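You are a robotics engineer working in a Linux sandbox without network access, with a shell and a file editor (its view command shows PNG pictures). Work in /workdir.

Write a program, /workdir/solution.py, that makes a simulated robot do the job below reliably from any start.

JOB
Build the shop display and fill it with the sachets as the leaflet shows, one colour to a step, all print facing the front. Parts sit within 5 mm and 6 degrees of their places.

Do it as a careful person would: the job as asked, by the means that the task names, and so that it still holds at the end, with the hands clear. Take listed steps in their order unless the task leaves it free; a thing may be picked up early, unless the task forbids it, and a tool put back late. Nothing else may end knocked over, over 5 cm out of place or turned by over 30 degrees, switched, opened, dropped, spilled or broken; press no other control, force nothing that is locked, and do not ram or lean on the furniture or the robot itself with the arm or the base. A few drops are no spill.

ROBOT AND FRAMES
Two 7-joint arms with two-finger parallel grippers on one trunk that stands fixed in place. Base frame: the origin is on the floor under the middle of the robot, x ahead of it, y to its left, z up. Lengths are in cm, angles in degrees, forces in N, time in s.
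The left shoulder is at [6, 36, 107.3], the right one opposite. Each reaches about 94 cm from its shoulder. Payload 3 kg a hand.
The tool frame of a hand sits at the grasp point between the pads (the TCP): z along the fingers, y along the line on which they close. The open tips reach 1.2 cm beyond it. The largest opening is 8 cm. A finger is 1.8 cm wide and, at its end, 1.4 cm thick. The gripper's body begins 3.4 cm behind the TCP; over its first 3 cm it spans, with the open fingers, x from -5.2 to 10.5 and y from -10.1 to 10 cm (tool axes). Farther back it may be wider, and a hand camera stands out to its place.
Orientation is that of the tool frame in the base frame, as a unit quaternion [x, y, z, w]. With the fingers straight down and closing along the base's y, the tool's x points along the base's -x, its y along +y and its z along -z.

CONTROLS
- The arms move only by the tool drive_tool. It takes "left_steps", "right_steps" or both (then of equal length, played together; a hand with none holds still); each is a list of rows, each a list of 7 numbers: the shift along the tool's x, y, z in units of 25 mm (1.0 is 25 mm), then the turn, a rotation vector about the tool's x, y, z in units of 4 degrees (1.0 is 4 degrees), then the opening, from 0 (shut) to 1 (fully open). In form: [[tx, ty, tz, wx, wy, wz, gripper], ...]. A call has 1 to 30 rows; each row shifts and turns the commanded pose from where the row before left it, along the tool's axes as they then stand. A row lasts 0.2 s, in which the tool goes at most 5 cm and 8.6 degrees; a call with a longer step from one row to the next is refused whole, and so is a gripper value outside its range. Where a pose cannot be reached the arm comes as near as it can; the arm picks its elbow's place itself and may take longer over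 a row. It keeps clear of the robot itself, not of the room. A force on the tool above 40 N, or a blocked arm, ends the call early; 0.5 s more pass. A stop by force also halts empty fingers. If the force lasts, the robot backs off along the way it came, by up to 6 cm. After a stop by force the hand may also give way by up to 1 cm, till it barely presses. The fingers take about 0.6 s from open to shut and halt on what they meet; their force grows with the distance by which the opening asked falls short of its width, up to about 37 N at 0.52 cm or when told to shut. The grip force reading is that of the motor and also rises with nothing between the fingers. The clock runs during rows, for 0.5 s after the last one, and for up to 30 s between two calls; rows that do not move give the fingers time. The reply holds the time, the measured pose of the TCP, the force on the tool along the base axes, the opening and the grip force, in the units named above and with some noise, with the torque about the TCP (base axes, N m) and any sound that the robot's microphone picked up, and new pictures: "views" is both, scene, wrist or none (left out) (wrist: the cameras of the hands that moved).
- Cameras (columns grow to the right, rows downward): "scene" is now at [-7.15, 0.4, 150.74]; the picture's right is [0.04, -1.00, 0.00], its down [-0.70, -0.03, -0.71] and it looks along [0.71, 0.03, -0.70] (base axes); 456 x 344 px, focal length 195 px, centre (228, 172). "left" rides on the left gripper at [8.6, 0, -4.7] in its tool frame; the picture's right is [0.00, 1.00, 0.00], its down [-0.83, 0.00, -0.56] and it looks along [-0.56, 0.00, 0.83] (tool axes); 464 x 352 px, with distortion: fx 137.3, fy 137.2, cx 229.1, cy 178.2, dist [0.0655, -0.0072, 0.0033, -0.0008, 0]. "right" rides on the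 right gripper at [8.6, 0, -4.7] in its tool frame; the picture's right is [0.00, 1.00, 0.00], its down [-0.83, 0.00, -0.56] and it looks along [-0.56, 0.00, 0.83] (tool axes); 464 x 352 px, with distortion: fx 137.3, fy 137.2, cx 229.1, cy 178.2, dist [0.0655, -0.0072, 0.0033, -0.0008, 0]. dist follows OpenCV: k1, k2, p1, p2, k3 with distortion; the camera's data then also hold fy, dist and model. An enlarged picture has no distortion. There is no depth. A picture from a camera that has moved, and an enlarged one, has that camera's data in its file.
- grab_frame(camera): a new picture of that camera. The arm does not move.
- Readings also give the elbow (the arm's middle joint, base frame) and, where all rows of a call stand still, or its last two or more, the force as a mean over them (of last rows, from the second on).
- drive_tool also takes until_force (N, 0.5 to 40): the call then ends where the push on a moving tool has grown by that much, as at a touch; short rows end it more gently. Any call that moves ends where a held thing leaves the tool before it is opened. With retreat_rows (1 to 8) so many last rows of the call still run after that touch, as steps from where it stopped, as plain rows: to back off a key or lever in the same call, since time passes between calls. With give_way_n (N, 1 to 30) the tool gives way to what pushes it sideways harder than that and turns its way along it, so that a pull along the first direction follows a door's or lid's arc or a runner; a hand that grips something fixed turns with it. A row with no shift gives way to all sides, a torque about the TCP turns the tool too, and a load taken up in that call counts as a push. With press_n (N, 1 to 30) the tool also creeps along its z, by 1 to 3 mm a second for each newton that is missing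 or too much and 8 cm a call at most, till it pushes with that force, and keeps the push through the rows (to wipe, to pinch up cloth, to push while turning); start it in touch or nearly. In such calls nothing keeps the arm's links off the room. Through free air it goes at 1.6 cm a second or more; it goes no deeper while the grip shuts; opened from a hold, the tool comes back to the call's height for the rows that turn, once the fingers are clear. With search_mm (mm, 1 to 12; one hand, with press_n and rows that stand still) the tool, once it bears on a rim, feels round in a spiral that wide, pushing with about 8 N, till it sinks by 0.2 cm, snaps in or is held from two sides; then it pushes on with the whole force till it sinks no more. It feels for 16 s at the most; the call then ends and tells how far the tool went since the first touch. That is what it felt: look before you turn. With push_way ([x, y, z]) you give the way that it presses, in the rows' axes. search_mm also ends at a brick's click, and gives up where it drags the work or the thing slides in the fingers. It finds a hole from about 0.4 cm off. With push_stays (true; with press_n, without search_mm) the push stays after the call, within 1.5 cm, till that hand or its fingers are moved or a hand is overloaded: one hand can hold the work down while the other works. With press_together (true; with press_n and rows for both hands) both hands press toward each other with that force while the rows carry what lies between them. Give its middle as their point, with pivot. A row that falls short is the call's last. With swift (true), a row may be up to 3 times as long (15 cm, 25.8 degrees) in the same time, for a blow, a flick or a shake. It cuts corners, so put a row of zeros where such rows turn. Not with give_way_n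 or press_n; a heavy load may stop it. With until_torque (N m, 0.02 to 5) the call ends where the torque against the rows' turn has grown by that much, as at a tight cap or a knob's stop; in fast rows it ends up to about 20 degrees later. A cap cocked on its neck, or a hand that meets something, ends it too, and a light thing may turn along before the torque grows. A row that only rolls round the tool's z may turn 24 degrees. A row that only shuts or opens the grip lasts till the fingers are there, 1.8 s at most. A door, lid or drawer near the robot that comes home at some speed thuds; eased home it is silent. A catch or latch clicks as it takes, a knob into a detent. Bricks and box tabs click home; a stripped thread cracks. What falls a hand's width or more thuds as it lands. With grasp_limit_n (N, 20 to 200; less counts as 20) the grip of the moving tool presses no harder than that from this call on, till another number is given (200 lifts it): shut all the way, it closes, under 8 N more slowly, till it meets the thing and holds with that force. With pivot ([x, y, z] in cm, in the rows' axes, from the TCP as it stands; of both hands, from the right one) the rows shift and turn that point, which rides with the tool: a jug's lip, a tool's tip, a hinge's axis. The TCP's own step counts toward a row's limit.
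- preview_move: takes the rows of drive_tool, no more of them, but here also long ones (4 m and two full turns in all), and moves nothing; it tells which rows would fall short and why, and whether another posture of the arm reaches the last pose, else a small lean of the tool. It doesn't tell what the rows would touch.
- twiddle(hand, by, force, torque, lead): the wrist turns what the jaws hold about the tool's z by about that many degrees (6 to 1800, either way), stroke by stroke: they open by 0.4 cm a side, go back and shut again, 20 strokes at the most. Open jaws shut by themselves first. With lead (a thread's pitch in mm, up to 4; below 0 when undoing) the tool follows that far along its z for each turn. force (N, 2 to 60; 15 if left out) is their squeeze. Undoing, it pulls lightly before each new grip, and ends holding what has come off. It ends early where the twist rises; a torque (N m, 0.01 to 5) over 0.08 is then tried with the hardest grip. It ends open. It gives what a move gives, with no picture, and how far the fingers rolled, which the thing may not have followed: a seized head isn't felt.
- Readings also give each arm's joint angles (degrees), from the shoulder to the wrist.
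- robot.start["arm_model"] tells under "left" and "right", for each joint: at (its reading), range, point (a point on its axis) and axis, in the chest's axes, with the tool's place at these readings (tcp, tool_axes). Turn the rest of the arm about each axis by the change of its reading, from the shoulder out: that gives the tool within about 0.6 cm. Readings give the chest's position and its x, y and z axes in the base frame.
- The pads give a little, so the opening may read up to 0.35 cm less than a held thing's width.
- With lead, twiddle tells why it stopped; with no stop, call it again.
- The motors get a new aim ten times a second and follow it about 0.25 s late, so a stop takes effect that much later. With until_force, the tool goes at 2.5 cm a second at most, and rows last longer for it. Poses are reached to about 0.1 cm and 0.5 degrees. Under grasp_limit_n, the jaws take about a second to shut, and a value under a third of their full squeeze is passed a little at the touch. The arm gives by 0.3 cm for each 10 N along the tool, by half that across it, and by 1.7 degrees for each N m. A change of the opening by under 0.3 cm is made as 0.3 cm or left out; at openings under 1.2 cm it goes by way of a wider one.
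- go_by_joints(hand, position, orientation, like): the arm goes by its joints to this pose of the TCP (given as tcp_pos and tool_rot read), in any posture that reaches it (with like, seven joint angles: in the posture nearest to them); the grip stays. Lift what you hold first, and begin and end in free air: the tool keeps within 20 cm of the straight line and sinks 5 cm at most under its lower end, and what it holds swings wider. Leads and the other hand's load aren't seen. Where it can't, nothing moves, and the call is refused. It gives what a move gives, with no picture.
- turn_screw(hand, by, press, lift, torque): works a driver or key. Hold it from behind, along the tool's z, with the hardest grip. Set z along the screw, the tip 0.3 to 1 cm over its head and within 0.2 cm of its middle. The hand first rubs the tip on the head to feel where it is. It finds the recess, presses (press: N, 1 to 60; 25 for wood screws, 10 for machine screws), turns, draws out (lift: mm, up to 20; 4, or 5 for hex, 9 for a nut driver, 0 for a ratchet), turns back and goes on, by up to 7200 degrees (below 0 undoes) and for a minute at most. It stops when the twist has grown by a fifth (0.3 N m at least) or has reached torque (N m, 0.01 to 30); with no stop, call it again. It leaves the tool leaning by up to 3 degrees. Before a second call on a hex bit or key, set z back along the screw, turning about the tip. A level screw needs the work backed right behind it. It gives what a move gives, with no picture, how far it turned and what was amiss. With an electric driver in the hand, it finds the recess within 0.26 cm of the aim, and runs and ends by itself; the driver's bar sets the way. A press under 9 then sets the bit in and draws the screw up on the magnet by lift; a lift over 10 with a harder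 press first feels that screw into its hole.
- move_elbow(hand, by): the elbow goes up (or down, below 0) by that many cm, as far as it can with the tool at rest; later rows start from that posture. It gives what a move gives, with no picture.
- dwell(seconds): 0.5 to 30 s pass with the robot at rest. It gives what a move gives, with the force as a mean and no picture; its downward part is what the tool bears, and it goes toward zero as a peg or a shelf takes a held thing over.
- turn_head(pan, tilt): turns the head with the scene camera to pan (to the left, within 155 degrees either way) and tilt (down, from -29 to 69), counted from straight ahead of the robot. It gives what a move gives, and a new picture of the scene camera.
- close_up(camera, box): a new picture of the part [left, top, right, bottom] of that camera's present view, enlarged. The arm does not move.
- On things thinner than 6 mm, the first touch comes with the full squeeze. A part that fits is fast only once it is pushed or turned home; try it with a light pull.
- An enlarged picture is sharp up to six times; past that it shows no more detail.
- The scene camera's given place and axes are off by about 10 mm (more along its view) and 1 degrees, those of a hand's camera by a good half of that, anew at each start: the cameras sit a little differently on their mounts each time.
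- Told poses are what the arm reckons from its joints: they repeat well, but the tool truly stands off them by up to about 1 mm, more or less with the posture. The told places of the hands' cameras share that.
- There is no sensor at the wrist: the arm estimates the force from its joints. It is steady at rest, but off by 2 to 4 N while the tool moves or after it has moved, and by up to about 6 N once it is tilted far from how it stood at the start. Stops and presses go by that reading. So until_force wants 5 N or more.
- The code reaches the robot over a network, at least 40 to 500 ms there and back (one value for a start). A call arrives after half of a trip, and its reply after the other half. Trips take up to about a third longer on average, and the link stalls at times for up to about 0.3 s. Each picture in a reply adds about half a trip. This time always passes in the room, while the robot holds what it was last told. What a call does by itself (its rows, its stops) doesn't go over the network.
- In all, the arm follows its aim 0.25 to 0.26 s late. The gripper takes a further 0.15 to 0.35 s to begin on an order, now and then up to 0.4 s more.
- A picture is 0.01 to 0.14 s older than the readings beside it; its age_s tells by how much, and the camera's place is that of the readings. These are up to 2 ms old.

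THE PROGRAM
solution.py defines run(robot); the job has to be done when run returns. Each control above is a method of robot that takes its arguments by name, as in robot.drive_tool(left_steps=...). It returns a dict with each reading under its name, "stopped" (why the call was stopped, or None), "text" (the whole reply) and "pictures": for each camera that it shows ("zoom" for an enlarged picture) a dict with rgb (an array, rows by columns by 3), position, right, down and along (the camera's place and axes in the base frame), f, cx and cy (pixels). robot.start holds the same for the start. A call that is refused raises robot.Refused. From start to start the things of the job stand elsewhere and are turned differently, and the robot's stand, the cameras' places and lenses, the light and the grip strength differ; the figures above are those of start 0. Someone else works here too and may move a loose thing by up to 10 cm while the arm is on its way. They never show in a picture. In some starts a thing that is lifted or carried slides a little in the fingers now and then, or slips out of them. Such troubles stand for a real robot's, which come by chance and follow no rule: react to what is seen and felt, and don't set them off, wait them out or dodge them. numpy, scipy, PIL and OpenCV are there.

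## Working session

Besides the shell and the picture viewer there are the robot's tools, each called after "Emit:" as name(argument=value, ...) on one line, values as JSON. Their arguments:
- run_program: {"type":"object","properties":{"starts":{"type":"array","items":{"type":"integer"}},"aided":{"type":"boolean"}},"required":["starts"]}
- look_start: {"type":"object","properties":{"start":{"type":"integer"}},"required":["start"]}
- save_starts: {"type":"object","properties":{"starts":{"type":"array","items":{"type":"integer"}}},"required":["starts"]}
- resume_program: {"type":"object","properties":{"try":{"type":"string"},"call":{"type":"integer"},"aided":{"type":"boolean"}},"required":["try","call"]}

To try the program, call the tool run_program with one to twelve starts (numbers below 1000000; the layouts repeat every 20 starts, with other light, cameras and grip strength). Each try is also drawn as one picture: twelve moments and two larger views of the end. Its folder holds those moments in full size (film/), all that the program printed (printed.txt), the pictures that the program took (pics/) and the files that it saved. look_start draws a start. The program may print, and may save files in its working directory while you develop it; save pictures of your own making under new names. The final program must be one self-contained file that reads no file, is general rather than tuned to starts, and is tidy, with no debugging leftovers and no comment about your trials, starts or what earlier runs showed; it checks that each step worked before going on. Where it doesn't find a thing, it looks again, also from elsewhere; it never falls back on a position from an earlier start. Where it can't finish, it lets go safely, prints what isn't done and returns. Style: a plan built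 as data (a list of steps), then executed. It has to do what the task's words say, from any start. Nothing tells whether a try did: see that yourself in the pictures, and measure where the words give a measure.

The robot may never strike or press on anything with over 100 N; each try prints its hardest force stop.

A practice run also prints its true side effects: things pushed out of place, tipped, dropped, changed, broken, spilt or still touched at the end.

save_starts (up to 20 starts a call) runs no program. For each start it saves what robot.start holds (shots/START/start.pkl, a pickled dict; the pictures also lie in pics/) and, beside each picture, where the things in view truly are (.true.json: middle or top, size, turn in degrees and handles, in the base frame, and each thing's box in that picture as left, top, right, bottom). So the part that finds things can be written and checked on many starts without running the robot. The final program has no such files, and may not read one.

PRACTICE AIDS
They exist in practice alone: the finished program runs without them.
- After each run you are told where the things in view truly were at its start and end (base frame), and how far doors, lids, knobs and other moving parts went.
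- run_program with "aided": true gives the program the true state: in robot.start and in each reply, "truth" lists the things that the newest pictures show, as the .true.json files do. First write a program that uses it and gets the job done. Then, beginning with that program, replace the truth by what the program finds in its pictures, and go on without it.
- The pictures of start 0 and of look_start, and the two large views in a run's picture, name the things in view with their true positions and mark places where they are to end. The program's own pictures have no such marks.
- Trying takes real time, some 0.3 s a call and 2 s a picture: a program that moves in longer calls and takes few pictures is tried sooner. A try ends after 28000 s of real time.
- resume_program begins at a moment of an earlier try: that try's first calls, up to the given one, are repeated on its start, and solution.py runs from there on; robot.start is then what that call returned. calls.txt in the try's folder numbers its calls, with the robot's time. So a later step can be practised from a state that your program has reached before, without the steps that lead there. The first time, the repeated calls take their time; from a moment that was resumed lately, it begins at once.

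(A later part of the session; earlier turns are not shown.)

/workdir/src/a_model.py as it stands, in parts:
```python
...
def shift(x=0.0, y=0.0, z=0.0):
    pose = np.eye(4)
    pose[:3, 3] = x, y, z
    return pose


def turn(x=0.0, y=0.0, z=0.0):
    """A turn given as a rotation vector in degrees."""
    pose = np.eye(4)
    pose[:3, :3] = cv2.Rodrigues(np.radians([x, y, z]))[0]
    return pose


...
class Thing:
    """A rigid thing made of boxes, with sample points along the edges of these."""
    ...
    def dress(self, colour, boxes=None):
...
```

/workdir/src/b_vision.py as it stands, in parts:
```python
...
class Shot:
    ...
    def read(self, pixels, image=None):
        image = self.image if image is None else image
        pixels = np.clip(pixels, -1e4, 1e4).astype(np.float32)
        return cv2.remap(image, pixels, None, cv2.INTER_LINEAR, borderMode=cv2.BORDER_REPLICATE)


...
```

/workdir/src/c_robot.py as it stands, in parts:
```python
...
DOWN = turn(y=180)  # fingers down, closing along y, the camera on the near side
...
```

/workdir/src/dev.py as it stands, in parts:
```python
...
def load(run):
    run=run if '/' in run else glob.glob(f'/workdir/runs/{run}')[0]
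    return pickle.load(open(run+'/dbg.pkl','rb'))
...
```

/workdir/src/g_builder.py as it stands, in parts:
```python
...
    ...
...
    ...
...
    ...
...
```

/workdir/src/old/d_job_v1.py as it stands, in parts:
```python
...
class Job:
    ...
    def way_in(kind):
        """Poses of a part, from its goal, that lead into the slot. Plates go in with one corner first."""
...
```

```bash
            raise Trouble("the rack is not where it was")
        band = [(-0.06, y, z) for y in np.linspace(-3.8, 3.8, 15) for z in (8.2, 8.5, 9.0, 9.9)]
        self.sort_colours(shots, self.sachets, band, STEP_COLOURS * 2)
        self.refit(shots, self.rack)
        dlog("rack", ps(self.rack.pose), [s.colour for s in self.sachets], [round(support(shots, p, self.scene), 2) for p in self.group(self.rack)])  #D
        dsnap("rack")  #D

    def read_tray(self):
        """Finds the tray precisely, the rails on it and which tag is which."""
        shots = []
        self.locate(self.left, self.tray)
        for y in (9, -7):
            self.view(self.left, carry(self.tray.pose, (0, y, 2)), yaw_of(self.tray.pose), 25, 34)
            area = carry(self.tray.pose, list(itertools.product((-22, 16), (-16, 20), [1])))
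            shots.append(self.cameras.shoot("left", area))
        if not self.follow(shots, self.tray):
            raise Trouble("the tray is not where it was")
        face = [(-0.2, y, z) for y in np.linspace(-3, 3, 13) for z in (3.3, 3.6, 3.9)]
        self.sort_colours(shots, self.tags, face, ("white", "black"))
        x, y, _ = self.tray.pose[:3, 3]
        lies = [shift(z=TABLE + FLOOR) @ turn(z=yaw_of(self.tray.pose) + 90 + yaw) for yaw in range(-21, 22, 3)]
        poses = sweep(shots[0], self.rails[0], self.scene, lies, (around(x + 2, 6), around(y, 14)), 0.4, len(self.rails))
        for rail, pose in zip(self.rails, poses):
            rail.pose = pose
        for rail in self.rails:
            seek(shots, Play([rail], (0.2, 0.5, 0, 0, 0, 1.5)), self.scene, 1.2)
        fit(shots, self.rails, [Play([rail], 0.4 * FLAT) for rail in self.rails], self.scene)
        dlog("tray", ps(self.tray.pose), [t.colour for t in self.tags], [round(support(shots, p, self.scene), 2) for p in self.rails + self.tags])  #D
        dsnap("tray")  #D
        for rail in [rail for rail in self.rails if support(shots, rail, self.scene) < 0.65]:
            self.lost[rail], rail.pose = self.tray.pose, None

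    def ring(self, arm, centre, height):
        """Pictures of a place on the table from all round above it."""
        arm.opening, shots = OPEN, []
        tool = turn(y=-8) @ DOWN
        for x, y in ((-20, -9), (-10, -14), (-3, -5), (-3, 5), (-10, 14), (-20, 9), (-12, 0)):
            self.hover(arm, shift(*centre + (x, y, height) - (tool @ arm.camera)[:3, 3]) @ tool)
            shots.append(self.cameras.shoot(arm.name, [centre + (0, 0, 4)], 18))
        return shots

    def settle(self, shots, part, pose):
        """Fits a loose part from a first guess. Returns the evidence for it and its pose."""
        part.pose = pose
        fit(shots[::2], [part], [Play([part], (1, 1, 1, 6, 6, 6), pose @ shift(*part.middle))], self.scene, (0.5, 0.25, 0.1))
        twins = [t for t in self.parts if t is not part and t.pose is not None and t.kind == part.kind]
        if any(np.linalg.norm(twin.centre - part.centre) < 0.6 for twin in twins):
            return -np.inf, part.pose
        return evidence(shots, part, self.scene), part.pose

    def search(self, part):
        """Searches for a part round its last known place, in whatever way it may lie."""
        last = self.lost[part]
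        x, y, z = carry(last, part.middle)
        for ahead, aside, height in ((0, 0, 34), (0, 0, 42), (-16, 0, 36), (0, 20, 36), (0, -20, 36), (16, 0, 36)):
            centre = np.array([x + ahead, y + aside, TABLE])
            arm = self.left if centre[1] > 3 else self.right
            self.park(self.other(arm))
            shots = self.ring(arm, centre, max(height, min(z + part.radius - TABLE + 6, 42)))
            for carrier in self.carriers:
                if np.linalg.norm(carrier.centre - centre) < 26:
                    self.follow(shots[::3], carrier)
            guesses = poses_in_cloud(unexplained(edge_cloud(shots, centre), self.scene), part) + [last]
            if part in self.holders:
                guesses.append(self.holders[part][0].pose @ self.holders[part][1])
            _, pose = max((self.settle(shots, part, guess) for guess in guesses), key=lambda each: each[0])
            rating, part.pose = max((self.settle(shots, part, pose @ flip) for flip in part.flips()), key=lambda each: each[0])
            dlog("search", part, rating, support(shots, part, self.scene), ps(part.pose), dtruth(part))  #D
            dsnap("ring", part=self.scene.index(part), centre=centre)  #D
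            if rating > 45 and support(shots, part, self.scene) > 0.62:
                del self.lost[part]
                if part in self.holders and self.sits_at(part, self.holders[part][0].pose @ self.holders[part][1]):
                    self.seats[part] = self.holders[part]
                return
            part.pose = None
        raise Trouble(f"the {part} is not to be found")

    @staticmethod
    def sits_at(part, seat):
        """Whether a part is home in a slot; a rail may be so either way round."""
        if part.kind == "rail" and part.pose[:3, 0] @ seat[:3, 0] < 0:
            part.pose = part.pose @ turn(z=180)
        distance, angle = gap(part.pose, seat, (0, 0, 1))
        return distance < 0.4 and angle < (11 if part.kind in ("sachet", "side") else 6) and abs(
            part.pose[2, 0 if part.kind == "side" else 1]) < 0.03
E
cat > src/g_builder.py <<'E'


# ---------------------------------------------------------------------------- handling things


class Builder(Finder):
    """Slides the carriers, takes up the parts and sets them into the display."""

    def slide(self, arm, carrier, place):
        """Slides the base (by fingertips set in its front slots) or the rack (by its empty holders)."""
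        self.park(self.other(arm))
        for _ in range(5):
            self.locate(arm, carrier)
            way = place - carrier.pose[:3, 3]
            if np.linalg.norm(way) < 1.5:
                return
            if carrier is self.base:
                arm.opening, hold = OPEN, shift(TAG_X, 0, 1.6) @ turn(y=-28) @ shift(0.9, 0, TIP) @ DOWN
            else:
                arm.opening, hold = 7.0, shift(-5.4, -4.5, 2.9) @ turn(z=90) @ DOWN
            self.travel(arm, shift(-1, 0, 3.5) @ carrier.pose @ hold)
            if not self.follow([self.cameras.shoot(arm.name, outline(carrier))], carrier):
                continue
            touch, way = carrier.pose @ hold, place - carrier.pose[:3, 3]
            if carrier is self.base:
                arm.move(shift(z=1) @ touch, shift(z=-0.4) @ touch, step=0.3, until_force=8)
                arm.move(*[arm.aim] * 6, shift(*way) @ arm.aim, step=0.7, press_n=10, push_way=(-arm.aim[2, :3]).tolist())
                arm.aim = arm.pose
            else:
                arm.move(shift(z=2) @ touch, touch, step=0.5, until_force=8)
                arm.set_opening(0.0)
                arm.move(shift(*way) @ arm.aim, step=0.7)
                arm.set_opening(7.0)
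            for thing in self.group(carrier):
                thing.pose = shift(*way) @ thing.pose
            arm.glide(shift(-0.5, 0, 3) @ arm.aim)
        raise Trouble(f"the {carrier} does not slide")

    def draw_base_near(self):
        """Slides the base toward the robot till both hands reach its back with the fingers straight down."""
        start, best = self.base.pose, None
        self.homes.setdefault(self.base, start[:3, 3])
        beside = min(self.rails, key=lambda rail: rail.pose[1, 3])
        for angle in range(-16, 17, 2):
            way, clearances = np.zeros(3), []
            while (self.right.stretch(self.base.pose @ shift(HEADER_X, 0, 31) @ DOWN) > 68
                   or self.base.pose[0, 3] > max(beside.pose[0, 3] - 11.5, 54)):
                way += carry(turn(z=angle), (-1, 0, 0))
                self.base.pose = shift(*way) @ start
                clearances.append(min(1.5, *(clearance(self.base, t) for t in [self.rack, self.tray] + self.rails)))
            self.base.pose = start
            rating = np.mean(clearances + [0]) + min(clearances + [9]) - 0.003 * abs(angle)
            if best is None or rating > best[0]:
                best = rating, way
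        self.slide(self.left, self.base, start[:3, 3] + best[1])

    def draw_rack_near(self):
        """Slides the emptied rack toward the robot if the header in it is out of reach."""
        beyond = self.right.stretch(self.rack.pose @ self.holders[self.header][1] @ shift(z=24) @ DOWN) - 70.5
        if beyond > 0:
            self.homes.setdefault(self.rack, self.rack.pose[:3, 3])
            self.slide(self.right, self.rack, self.rack.pose[:3, 3] - (beyond + 2, 0.5, 0))

    def slide_back(self, kind):
        carrier = self.carriers[CARRIERS.index(kind)]
        if carrier in self.homes:
            self.slide(self.left if carrier is self.base else self.right, carrier, self.homes[carrier])

    # ------------------------------------------------------------------------ taking up

    def grip_in_holder(self, part):
        """The grip for a part that stands in its holder."""
        if part.kind == "sachet":
            return self.grip_for_sachet(part)
        arm, tool, opening, width, lift = {
            "side": (self.right, shift(3.1, 0, 8.6) @ turn(y=-12) @ DOWN, 2.2, 0.6, 2.2),
            "header": (self.right, shift(z=16.8) @ turn(z=90) @ DOWN, 3.0, 0.4, 2.8),
            "tag": (self.left, shift(z=3.3) @ turn(y=-30) @ DOWN, OPEN, 7.0, 2.0)}[part.kind]
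        way_in = [shift(z=4.5) @ part.pose @ tool, part.pose @ tool]
        return Grip(arm, way_in, opening, (width, width), inverse(tool), lift * part.pose[:3, 2])

    def grip_for_sachet(self, part):
        """The fingers go round the sachet's top and tip it forward as far as the header behind asks for."""
        arm, seat = self.right, self.rack.pose @ self.seats[part][1]
        entries = []
        for lean, (ahead, opening) in itertools.product((2, 7, 11, 13, 15, 17, 19, 22),
                                                        ((0, 1.9), (0.35, 1.9), (0.6, 2.3), (1.2, 3.6))):
            top = carry(part.pose, SACHET_GRIP[:3, 3] - (ahead, 0, 0))
            entry = shift(*top - seat[:3, 3]) @ seat @ turn(y=-lean) @ turn(z=90) @ DOWN
            free = self.path_room(arm, [shift(z=z) @ entry for z in (0, 1, 4)], opening)
            entries.append((min(free, 0.45) - 0.002 * lean - 0.02 * ahead, entry, opening))
        _, entry, opening = max(entries, key=lambda each: each[0])
        for lean in np.arange(2, 16, 0.5):
            sachet = seat @ leaning(lean)
            if clearance(hand_at(sachet @ SACHET_GRIP, 0.4), self.header) > 0.05:
                break
        dlog("sachet grip", _, lean_of(entry), opening, lean)  #D
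        way_in = [shift(z=4.5) @ entry, entry, sachet @ SACHET_GRIP]
        return Grip(arm, way_in, opening, (0.3, 0.3), inverse(SACHET_GRIP), 2.8 * sachet[:3, 2])

    def can_insert(self, arm, part, tool, width, place):
        """Whether a hand that holds a part in this way gets it to its place."""
        pose = self.goal(place) @ tool
        if lean_of(pose) > 45 or max(arm.strain(pose), arm.strain(shift(z=8) @ pose)) > 1:
            return False
        others = [thing for thing in self.scene if thing is not part and thing.kind != "sachet"]
        return all(room(hand_at(shift(z=z) @ pose, min(width + 1, OPEN)), others) > 0.15 for z in (0, 4)) and all(
            clearance(hand_at(pose, width + 1), sachet) > -0.5 for sachet in self.sachets if sachet in self.seats)

    def grip_loose(self, part, place):
        """The best grip for a part that lies about: one that inserts it, or else one to hand it over from."""
        pinches = pinches_of(part)
        useful = {arm: [p for p in pinches if self.can_insert(arm, part, p.tool, p.width, place)] for arm in self.arms}
        options = []
        for pinch in pinches:
            toward_upright = np.sign((part.pose @ pinch.tool)[2, 1])
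            for skew in (0, 15, 30, 42, 52) if pinch.width < 1 else (0,):
                pose = part.pose @ pinch.skewed(skew * toward_upright)
                if lean_of(pose) < 100:
                    cost = pinch.cost + (lean_of(pose) / 60) ** 2 + (skew / 30) ** 2
                    options.append((cost, pinch, skew, pose))
        found = []
        for cost, pinch, skew, pose in sorted(options, key=lambda option: option[0]):
            if len(found) >= 8 and cost > sorted(each[0] for each in found)[7]:
                break
            back = -(part.pose @ pinch.tool)[:3, 2]
            way = [shift(*distance * back) @ pose for distance in (0, 1, 2.5, 4.5)]
            for arm in self.arms:
                strain = max(arm.strain(way[0]), arm.strain(way[-1]))
                if strain > 1:
                    continue
                openings = [min(pinch.span(skew) + slack, OPEN) for slack in (1.6, 0.8)]
                above = [shift(z=z) @ way[-1] for z in (3, 7, 12)]
                free, opening = max((self.path_room(arm, way + above, opening), opening) for opening in openings)
                if free < 0.04:
                    continue
                handovers = 0 if pinch in useful[arm] else 1 if any(
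                    hands_apart(pinch.tool, pinch.width, p.tool, p.width) for p in useful[self.other(arm)][:40]) else 2
                grip = Grip(arm, [way[-1], way[0]], opening, (pinch.width, pinch.span(skew)), inverse(pinch.tool))
                found.append((cost + 2.5 * handovers + 3 * max(0.5 - free, 0) + 0.3 * strain ** 4, grip))
                grip.note = (handovers, skew, pinch.depth, round(free, 2), round(strain, 2))  #D
        for cost, grip in sorted(found, key=lambda each: each[0])[:20]:
            if grip.arm.can_follow(self.route(grip.arm, grip.way_in[0]) + grip.way_in[1:]):
                dlog("grip", part, grip.arm.name, cost, grip.note, ps(inverse(grip.in_hand)), lean_of(grip.way_in[0]), grip.opening)  #D
                return grip
        raise Trouble(f"no hand gets hold of the {part} as it lies")

    def look_at_part(self, arm, part):
        """Makes sure from close by that a part is still there."""
        shots = [self.cameras.shoot(arm.name, outline(part), 6.0 if part in self.seats else 3.0)]
        if part in self.seats:
            there = self.follow(shots, self.seats[part][0]) and support(shots, part, self.scene) > 0.3
        else:
            fit(shots, [part], [Play([part], 0.4 * FLAT, shift(*part.centre))], self.scene, (0.35, 0.15, 0.08))
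            there = evidence(shots, part, self.scene) > -3
        dlog("look", part, there, support(shots, part, self.scene), evidence(shots, part, self.scene), dtruth(part))  #D
        dsnap("look")  #D
        if not there and part not in self.seats:
            raise Lost(part, "is not where it was")
        if not there:
            self.locate(arm, self.seats[part][0])

    def way_out(self, arm):
        """The shift that frees a loose part best from what it lies among."""
        across = arm.pose[:3, 1]
        options = []
        ways = (np.array([0, 0, 1.0]), unit((0, 0, 1) - across[2] * across), -arm.pose[:3, 2])
        for way, length in itertools.product(ways, (2.5, 5.5, 10)):
            moves = [way * each for each in np.arange(1, length + 0.1, 1.5)] + [way * length + (0, 0, z) for z in (2, 5, 9)]
            cramp = sum(max(0.3 - self.path_room(arm, [shift(*move) @ arm.pose]), 0) for move in moves)
            options.append((cramp + 0.01 * length - 0.05 * way[2], way * length))
        return min(options, key=lambda option: option[0])[1]

    def pick(self, part, place):
        """Takes up a part. Returns the arm that holds it, and whether it is sure how the part sits in the hand."""
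        seated = part in self.seats
        grip = self.grip_in_holder(part) if seated else self.grip_loose(part, place)
        arm, planned = grip.arm, part.pose
        plain = seated or (part.kind == "rail" and part.pose[2, 2] > 0.9)
        if plain and np.linalg.norm(part.centre - self.base.centre) > 14:
            self.watch(self.other(arm))
        else:
            self.park(self.other(arm))
        arm.opening = grip.opening
        self.travel(arm, grip.way_in[0])
        self.look_at_part(arm, part)
        if seated:
            grip = self.grip_in_holder(part)
        else:
            grip.way_in = [part.pose @ inverse(planned) @ pose for pose in grip.way_in]
        arm.opening = grip.opening
        if gap(arm.pose, grip.way_in[0])[0] > 3:
            self.travel(arm, grip.way_in[0])
        arm.glide(grip.way_in[0])
        arm.move(*grip.way_in[1:], step=0.5, angle=3, until_force=9)
        arrived = gap(arm.pose, grip.way_in[-1])[0] < 0.5
        if arrived:
            arm.set_opening(0.0)
        if not arrived or not max(grip.widths[0] - 0.4, 0.1) < arm.width < grip.widths[1] + 0.25:
            arm.set_opening(grip.opening)
            arm.move(*grip.way_in[-2::-1], step=1.0)
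            arm.glide(shift(z=5) @ arm.aim)
            if not seated:
                raise Lost(part, "was not caught by the fingers")
            self.locate(arm, self.seats[part][0])
            raise Trouble(f"the {part} was not caught by the fingers")
        self.seats.pop(part, None)
        arm.held, arm.in_hand = part, grip.in_hand
        arm.stands_at(arm.pose)
        arm.move(shift(*(grip.way_out if seated else self.way_out(arm))) @ arm.aim, step=0.5)
        return arm, plain

    def fit_load(self, arm, shots, reach):
        """Finds how the held part has slid and turned between the pads."""
        if reach:
            seek(shots, Play([arm.held], (0.5 * reach, 0, 0.5 * reach, 0, 6 * reach, 0), arm.pose), self.scene, 2.5 * reach)
        fit(shots, [arm.held], [Play([arm.held], (0.3, 0, 0.3, 0, 3, 0), arm.pose)], self.scene, (0.35, 0.15, 0.08))
        return evidence(shots, arm.held, self.scene), inverse(arm.pose) @ arm.held.pose

    def inspect(self, arm):
        """Shows both faces of the held part to the other hand's camera, to learn how it sits and where its print is."""
        part, other = arm.held, self.other(arm)
        ratings = np.zeros(len(part.flips()))
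        self.park(other)
        for yaw in (-30, -190):
            self.hover(arm, shift(56, 8 * arm.side, TABLE + 22) @ turn(z=yaw * arm.side) @ DOWN)
            self.view(other, part.centre, 70 * arm.side, 62, 36, 22)
            shots = [self.cameras.shoot(each.name, outline(part), 3) for each in self.arms]
            results = []
            for flip in part.flips():
                part.pose = arm.pose @ arm.in_hand @ flip
                rating, in_hand = self.fit_load(arm, shots, 1.5)
                results.append((rating, in_hand @ inverse(flip)))
            ratings += [rating for rating, _ in results]
            arm.in_hand = max(results, key=lambda result: result[0])[1]
            arm.stands_at(arm.pose)
            dlog("inspect", part, ratings, ps(inverse(arm.in_hand)), dtruth(part))  #D
            dsnap("inspect")  #D
        arm.in_hand = arm.in_hand @ part.flips()[ratings.argmax() if ratings.max() > ratings[0] + 4 else 0]
        arm.stands_at(arm.pose)

    def meeting(self, giver, tool):
        """A pose for the giving hand at which the other hand reaches the part with its tool placed so."""
        taker, to_taker = self.other(giver), giver.in_hand @ tool
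        options = []
        for rotation in Rotation.random(1500, random_state=0).as_rotvec(degrees=True):
            pose = shift(54, 0, TABLE + 22) @ turn(*rotation) @ shift(*-to_taker[:3, 3] / 2)
            pair = (giver, pose), (taker, pose @ to_taker)
            if max(lean_of(each) for _, each in pair) < 100:
                crossing = sum(arm.side * each[1, 2] for arm, each in pair)
                options.append((max(arm.strain(each) for arm, each in pair) + 0.25 * crossing, pose))
        for _, pose in sorted(options, key=lambda option: option[0])[:6]:
            for rise in range(0, 24, 2):
                giving = shift(z=rise) @ pose
                taking = [giving @ to_taker @ shift(z=-back) for back in (7, 0)]
                others = [thing for thing in self.scene if thing is not giver.held]
                if self.path_room(giver, [giving]) > 2 and all(room(hand_at(each, OPEN), others) > 2 for each in taking):
                    break
            aside = shift(y=10 * taker.side) @ taking[0]
            if giver.can_follow(self.route(giver, giving)) and taker.can_follow(self.route(taker, aside) + taking):
                return giving
        return None

    def hand_over(self, giver, place):
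        """Passes the held part to the other hand: in a grip that inserts it, or else in one that leaves room for that."""
        part, taker = giver.held, self.other(giver)
        self.park(taker)
        pinches = [pinch for pinch in pinches_of(part) if pinch.depth > 1]
        useful = {arm: [p for p in pinches if self.can_insert(arm, part, p.tool, p.width, place)] for arm in self.arms}
        passing = (pinch for pinch in pinches
                   if any(hands_apart(pinch.tool, pinch.width, p.tool, p.width) for p in useful[giver][:5]))
        possible = (pinch for pinch in itertools.chain(useful[taker], passing)
                    if hands_apart(inverse(giver.in_hand), giver.width, pinch.tool, pinch.width))
        for pinch in itertools.islice(possible, 12):
            giving = self.meeting(giver, pinch.tool)
            if giving is not None:
                break
        else:
            raise Trouble(f"the {part} cannot be passed to the other hand")
        dlog("handover", part, pinch in useful[taker], ps(pinch.tool), ps(giving), lean_of(giving), lean_of(giving @ giver.in_hand @ pinch.tool))  #D
        self.travel(giver, giving)
        taker.opening = min(pinch.width + 2, OPEN)
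        self.travel(taker, shift(y=10 * taker.side) @ part.pose @ pinch.tool @ shift(z=-7))
        taker.glide(part.pose @ pinch.tool @ shift(z=-7), step=1.5)
        giver.in_hand = self.fit_load(giver, [self.cameras.shoot(arm.name, outline(part)) for arm in self.arms], 0)[1]
        dsnap("handover")  #D
        target = part.pose @ pinch.tool
        taker.glide(target @ shift(z=-5), step=1.0)
        taker.move(target, target, step=0.5, until_force=10)
        if gap(taker.pose, target)[0] < 0.5:
            taker.set_opening(0.0)
        if max(pinch.width - 0.4, 0.1) < taker.width < pinch.width + 0.25:
            taker.held, taker.in_hand, giver.held = part, inverse(pinch.tool), None
        leaving = giver if taker.held else taker
        leaving.set_opening(min(leaving.width + 2, OPEN))
        leaving.move(leaving.aim @ shift(z=-6), shift(y=10 * leaving.side) @ leaving.aim @ shift(z=-8), step=1.0)
        self.park(leaving)
        if giver.held:
            raise Trouble(f"the {taker.name} hand did not get hold of the {part}")
        return taker

    # ------------------------------------------------------------------------ setting in

    def look_at_display(self, arm, focus):
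        """Fits the display, and the held part if there is one, to new pictures."""
        group, watcher = self.group(self.base), self.other(arm)
        shots = [self.cameras.shoot(watcher.name, np.r_[focus, outline(self.base)], 1.0)]
        if not self.follow(shots, self.base):
            self.locate(watcher, self.base)
            raise Trouble("the display was not where it had been")
        if arm.held:
            shots.append(self.cameras.shoot(arm.name, focus, 3.0))
            results = []
            for reach in (0, 1.0):
                arm.stands_at(arm.pose)
                results.append(self.fit_load(arm, shots, reach))
            arm.held.pose = arm.pose @ results[results[1][0] > results[0][0] + 3][1]
            plays = [Play(group, 0.3 * FLAT)] + [Play([part], SEATED[part.kind]) for part in group[1:]]
            plays += [ShotPlay([shot], [size] * 3 + [0.1] * 3) for shot, size in zip(shots, (0.12, 0.03))]
            plays.append(Play([arm.held], (0.3, 0, 0.3, 0, 3, 0), arm.pose))
            fit(shots, group + [arm.held], plays, self.scene)
            dlog("inhand", ps(inverse(arm.pose) @ arm.held.pose @ inverse(arm.in_hand)), [round(r[0]) for r in results], [round(support([s], arm.held, self.scene), 2) for s in shots], dtruth(arm.held), dtruth(self.base))  #D
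            arm.in_hand = inverse(arm.pose) @ arm.held.pose
        dsnap("display")  #D
        return shots

    def insert(self, arm, place):
        """Sets the held part into its slot and lets go of it."""
        part = arm.held
        above = shift(z=DEPTH[part.kind] + 1.3)
        self.watch(self.other(arm))
        self.travel(arm, self.goal(place) @ above @ inverse(arm.in_hand))
        for wiggle in (0, 0.12, 0.2, 0.3, 0.4):
            self.look_at_display(arm, np.r_[outline(part), carry(self.goal(place), [(0, 0, 0)])])
            goal, to_tool = self.goal(place), inverse(arm.in_hand)
            way = [goal @ pose @ to_tool for pose in way_into_slot(part.kind, wiggle)]
            arm.move(way[0], way[0], step=0.3, angle=2)
            foot = arm.in_hand[:3, 3]
            error = shift(*np.clip(carry(way[0], foot) - carry(arm.pose, foot), -0.2, 0.2) * 0.7)
            free = arm.move(*(error @ pose for pose in way[1:]), step=0.15, angle=1.2, until_force=9 + 8 * wiggle)
            dlog("entry", part, wiggle, free, DEPTH[part.kind] - part.pose[2, 3] + goal[2, 3], error[:3, 3], arm.force)  #D
            if free or part.pose[2, 3] - goal[2, 3] < DEPTH[part.kind] - 0.5:
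                arm.move(error @ goal @ shift(z=0.05) @ to_tool, step=0.3, until_force=10)
                dlog("seat", ps(inverse(goal) @ part.pose), arm.force)  #D
                if part.pose[2, 3] - goal[2, 3] < 0.4:
                    break
            arm.move(shift(z=(goal @ above)[2, 3] - part.pose[2, 3]) @ arm.aim, step=0.5)
            arm.glide(goal @ above @ to_tool)
        else:
            raise Trouble(f"the {part} does not go into its slot")
        arm.held = None
        arm.set_opening(min(arm.width + 1.1, OPEN))
        part.pose = goal
        arm.move(shift(z=3) @ arm.aim, step=1.0)
        arm.opening = max(arm.opening, 3.0)
        arm.glide(arm.drawn_in(shift(z=4) @ arm.aim, 71))
        shots = self.look_at_display(arm, outline(part))
        fit(shots, [part], [Play([part], SEATED[part.kind])], self.scene, (0.5, 0.25, 0.1))
        dlog("placed", place, support(shots, part, self.scene), ps(inverse(self.goal(place)) @ part.pose), dtruth(part))  #D
        if support(shots, part, self.scene) < 0.5:
            raise Lost(part, "does not show in its place")

    def next_part(self, kind, colour):
        """Of the parts of this sort, the one that lies on top and nearest to the display."""
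        stock = [p for p in self.parts if p.kind == kind and p.colour == colour and p not in self.built.values()]

        def order(part):
            lifted = Thing(kind, shift(z=1.5) @ part.pose, colour)
            covered = any(clearance(lifted, other) < -0.2 for other in stock if other is not part)
            return part in self.seats, covered, abs(part.centre[1] - self.base.centre[1])

        return min(stock, key=order)

    def install(self, place, colour=None):
        """Brings a part to a place of the display, from wherever it is by now."""
        arm, sure = next((arm for arm in self.arms if arm.held), None), False
        part = arm.held if arm else self.next_part(place[0], colour)
        if arm or not self.sits_at(part, self.goal(place)):
            if not arm:
                arm, sure = self.pick(part, place)
            if not sure:
                self.inspect(arm)
            for _ in range(3):
                if not (sure and part in self.holders or self.can_insert(arm, part, inverse(arm.in_hand), arm.width, place)):
                    arm = self.hand_over(arm, place)
            self.insert(arm, place)
        self.built[place] = part
        self.seats[part] = self.base, inverse(self.base.pose) @ self.goal(place)

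    def clear_hands(self):
        for arm in self.arms:
            self.park(arm)

    def carry_out(self, action, arguments):
        """Does one step of the plan, trying anew after each mishap. Returns whether it got done."""
        for _ in range(8):
            try:
                for part in list(self.lost):
                    self.search(part)
                action(self, *arguments)
                return True
            except (Trouble, self.robot.Refused) as trouble:
                print(f"Trying again: {trouble}.")
                dlog("TROUBLE", trouble)  #D
                dsnap("trouble")  #D
                if isinstance(trouble, Lost):
                    self.lost[trouble.part], trouble.part.pose = trouble.part.pose, None
        return False
E
cat > src/h_plan.py <<'E'


# ---------------------------------------------------------------------------- the plan

HANDS = {1: "left", -1: "right"}
PLAN = [
    ("find the base, the rack and the tray", Builder.survey, ()),
    ("calibrate the left camera", Builder.calibrate, ("left",)),
    ("calibrate the head camera", Builder.calibrate_head, ()),
    ("find the rails and the tags", Builder.read_tray, ()),
    ("calibrate the right camera", Builder.calibrate, ("right",)),
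    ("tell the sachets' colours", Builder.read_rack, ()),
    ("draw the base within reach", Builder.draw_base_near, ()),
    *[(f"set in the {HANDS[side]} side", Builder.install, (("side", side),)) for side in HANDS],
    *[(f"set in rail {step + 1}", Builder.install, (("rail", step),)) for step in range(len(STEPS))],
    *[(f"set in the {HANDS[side]} {colour} sachet", Builder.install, (("sachet", step, side), colour))
      for step, colour in enumerate(STEP_COLOURS) for side in HANDS],
    ("draw the header within reach", Builder.draw_rack_near, ()),
    ("set in the header", Builder.install, (("header",),)),
    ("slide the rack back", Builder.slide_back, ("rack",)),
    ("slide the display back", Builder.slide_back, ("base",)),
    ("set in the price tag", Builder.install, (("tag", 1), "black")),
    ("set in the steeping tag", Builder.install, (("tag", -1), "white")),
    ("take the hands clear", Builder.clear_hands, ()),
]


def run(robot):
    builder = Builder(robot)
    for number, (_, action, arguments) in enumerate(PLAN):
        if dskip(number): continue  #D
        if not builder.carry_out(action, arguments):
            print("Not done:", "; ".join(name for name, _, _ in PLAN[number:]))
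            return
    print("The display is built and filled.")
E
python3 - <<'E'
s=open('/workdir/src/z_debug.py').read()
s=s.replace("def dsnap(tag):","def dsnap(tag, **more):").replace("dict(tag=tag, t=","dict(more, step=_D.get('step'), lost={ix[p]: T for p, T in j.lost.items()}, homes={ix[p]: T for p, T in j.homes.items()}, keep=[(k.pose, k.boxes) for k in j.keep_out], aims={a.name: a.aim for a in j.arms}, lens=dict(j.cameras.lenses['scene'], rgb=None), tag=tag, t=")
s=s.replace("class _Robot:","""def dskip(number):
    if _D.get('resume') and number == 0:
        j = _D['job']; s = _D['resume']; sc = j.scene
        for t, (kind, colour, pose) in zip(sc, s['things']): t.dress(colour); t.pose = pose
        j.seats = {sc[p]: (sc[c], T) for p, (c, T) in s['seats'].items()}; j.built = {k: sc[p] for k, p in s['built'].items()}
        j.lost = {sc[p]: T for p, T in s['lost'].items()}; j.homes = {sc[p]: T for p, T in s['homes'].items()}
        j.keep_out = [Thing('obstacle', p, boxes=[(b, 'white') for b in bs]) for p, bs in s['keep']]
        j.cameras.mounts.update(s['mounts']); j.cameras.lenses['scene'] = dict(s['lens'], rgb=j.cameras.lenses['scene']['rgb'])
        for k, v in s.get('extra', {}).items(): setattr(j, k, v)
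        for a in j.arms:
            _, _, h, a.in_hand, a.opening = s['arms'][a.name]; a.held = None if h is None else sc[h]; a.aim = s['aims'][a.name]
            a.read(j.robot.drive_tool(**{a.name + '_steps': a.rows([a.aim])}))
    if _D.get('resume') and number < _D['resume']['step']: return True
    if number > _D.get('last', 99): return True
    _D['step'] = number; dlog('STEP', number, PLAN[number][0]); dsnap('step')
class _Robot:""")
s=s.replace("s.start = r.start;","s.start = _D.get('start') or r.start;")
open('/workdir/src/z_debug.py','w').write(s)
s=open('/workdir/src/g_builder.py').read()
s=s.replace('''                dsnap("trouble")  #D
                if isinstance(trouble, Lost):
                    self.lost[trouble.part], trouble.part.pose = trouble.part.pose, None
''','''                if isinstance(trouble, Lost):
                    self.lost[trouble.part], trouble.part.pose = trouble.part.pose, None
                dsnap("trouble")  #D
''')
open('/workdir/src/g_builder.py','w').write(s)
s=open('/workdir/src/b_where.py').read()
s=s.replace('''    cell, random, tree = 0.15''','''    if len(cloud) < 10:
        return []
    cell, random, tree = 0.15''')
open('/workdir/src/b_where.py','w').write(s)
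E
cat > build.py <<'E'
"""build.py dev|final [extra.py] [resume=RUN:SNAP] [last=STEP]: joins src/[a-y]_*.py into solution.py (#D lines and z_debug only in dev)"""
import sys,glob,pickle,base64,zlib
mode=sys.argv[1]; opt=dict(a.split('=') for a in sys.argv[2:] if '=' in a)
s=''.join(open(f).read() for f in sorted(glob.glob('/workdir/src/[a-y]_*.py')))
for f in sys.argv[2:]:
    if '=' not in f: s+='\n'+open(f).read()
if mode=='dev': s+=open('/workdir/src/z_debug.py').read()
else: s=''.join(l for l in s.splitlines(True) if not l.rstrip().endswith('#D'))
if 'resume' in opt:
    r,k=opt['resume'].split(':'); D=pickle.load(open(f'/workdir/runs/{r}/dbg.pkl','rb')); sn=D['snaps'][int(k)]; st=dict(D['start'])
    st['pictures']={c:dict(p,rgb=p['rgb']*0) for c,p in st['pictures'].items()}
    s+=f"import base64 as _b, zlib as _z\n_D['resume'], _D['start'] = _pk.loads(_z.decompress(_b.b64decode({base64.b64encode(zlib.compress(pickle.dumps((sn,st))))!r})))\n_D['n'] = {sn['call']}\n"
    print('resume',r,'call',sn['call'],sn['tag'],'step',sn['step'])
if 'last' in opt: s+=f"_D['last'] = {opt['last']}\n"
compile(s,'solution.py','exec'); open('/workdir/solution.py','w').write(s); print(len(s.splitlines()),'lines')
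E
python3 build.py dev && python3 -m pyflakes solution.py 2>&1 | head; head -5 runs/016_start3/calls.txt | cut -c1-150; wc -l runs/016_start3/calls.txt; tail -1 runs/016_start3/log.txt
```

```text
1765 lines
python3.13: No module named pyflakes
1 3.6 s drive_tool
2 7.7 s drive_tool
3 8.9 s turn_head
4 9.1 s close_up
5 9.7 s close_up
160 runs/016_start3/calls.txt
[274 c158 s17] END real 354.21 cpu 7.51
```

```bash
cd /workdir && cat >> src/dev.py <<'E'
def dlog(*a): print(*[round(x,2) if isinstance(x,float) else x for x in a])
def djob(j): pass
def dsnap(*a,**k): pass
def dtruth(p): return ''
class Mock:
    Refused=KeyError
    def __init__(s,start): s.start=start
    def preview_move(s,**k): return {}
def restore(D,k):
    """a Builder on a mock robot, in the state of snap k"""
    s=D['snaps'][k]; j=Builder(Mock(D.get('start') or pickle.load(open('/workdir/shots/0/start.pkl','rb')))); sc=j.scene
    for t,(kind,colour,pose) in zip(sc,s['things']): t.dress(colour); t.pose=pose
    j.seats={sc[p]:(sc[c],T) for p,(c,T) in s['seats'].items()}; j.built={k:sc[p] for k,p in s['built'].items()}
    j.lost={sc[p]:T for p,T in s.get('lost',{}).items()}; j.cameras.mounts.update(s['mounts'])
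    j.keep_out=[Thing('obstacle',p,boxes=[(b,'white') for b in bs]) for p,bs in s.get('keep',[])]
    for a in j.arms:
        a.pose,a.width,h,a.in_hand,a.opening=s['arms'][a.name]; a.held=None if h is None else sc[h]; a.aim=a.pose
    return j
E
cat > /tmp/t.py <<'E'
exec(open('/workdir/src/dev.py').read())
D=load('014_start9'); j=restore(D,19); print(j.built.keys())
for a in j.arms: a.pose=a.aim=shift(52,62*a.side,104)@DOWN
r=[r for r in j.rails if r.pose is None][0]; r.pose=j.tray.pose@shift(2,-2,1.7)@turn(z=80)@turn(y=90)
k=len(j.built)-2
for p in j.rails:
    if p not in j.seats:
        t=time.time(); g=j.grip_loose(p,('rail',k)); print(time.time()-t)
g=j.grip_loose(r,('rail',k)); a=g.arm; a.held,a.in_hand=r,g.in_hand; a.pose=a.aim=g.way_in[-1]; a.width=2.8; a.opening=0
print(j.way_out(a)); t=time.time()
try: j.hand_over(a,('rail',k))
except AttributeError as e: print(e,time.time()-t)
E
python3 /tmp/t.py
```

```text
dict_keys([('side', 1), ('side', -1), ('rail', 0), ('rail', 1)])
preview {}
grip rail left 0.22 (0, 0, 1.35, np.float64(0.52), np.float64(0.34)) [  0.     0.     2.7  127.28 127.28   0.  ] 0.0 3.8
2.090496301651001
preview {}
grip rail left 3.01 (1, 0, 1.35, np.float64(0.45), np.float64(0.38)) [-1.   -1.5   1.4  69.28 69.28 69.28] 0.0 4.4
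4.396137952804565
preview {}
grip rail left 0.21 (0, 0, 1.35, np.float64(0.52), np.float64(0.33)) [  0.     0.     2.7  127.28 127.28   0.  ] 0.0 3.8
2.3558554649353027
preview {}
grip rail left 3.01 (1, 0, 1.35, np.float64(0.45), np.float64(0.38)) [-1.   -1.5   1.4  69.28 69.28 69.28] 0.0 4.4
[0.  0.  2.5]
preview {}
preview {}
handover rail True [   0.      6.      2.7   127.28 -127.28    0.  ] [ 50.25  -0.78  94.15 143.28  31.16   7.5 ] 33.68 56.36
'Mock' object has no attribute 'drive_tool' 0.759427547454834
```

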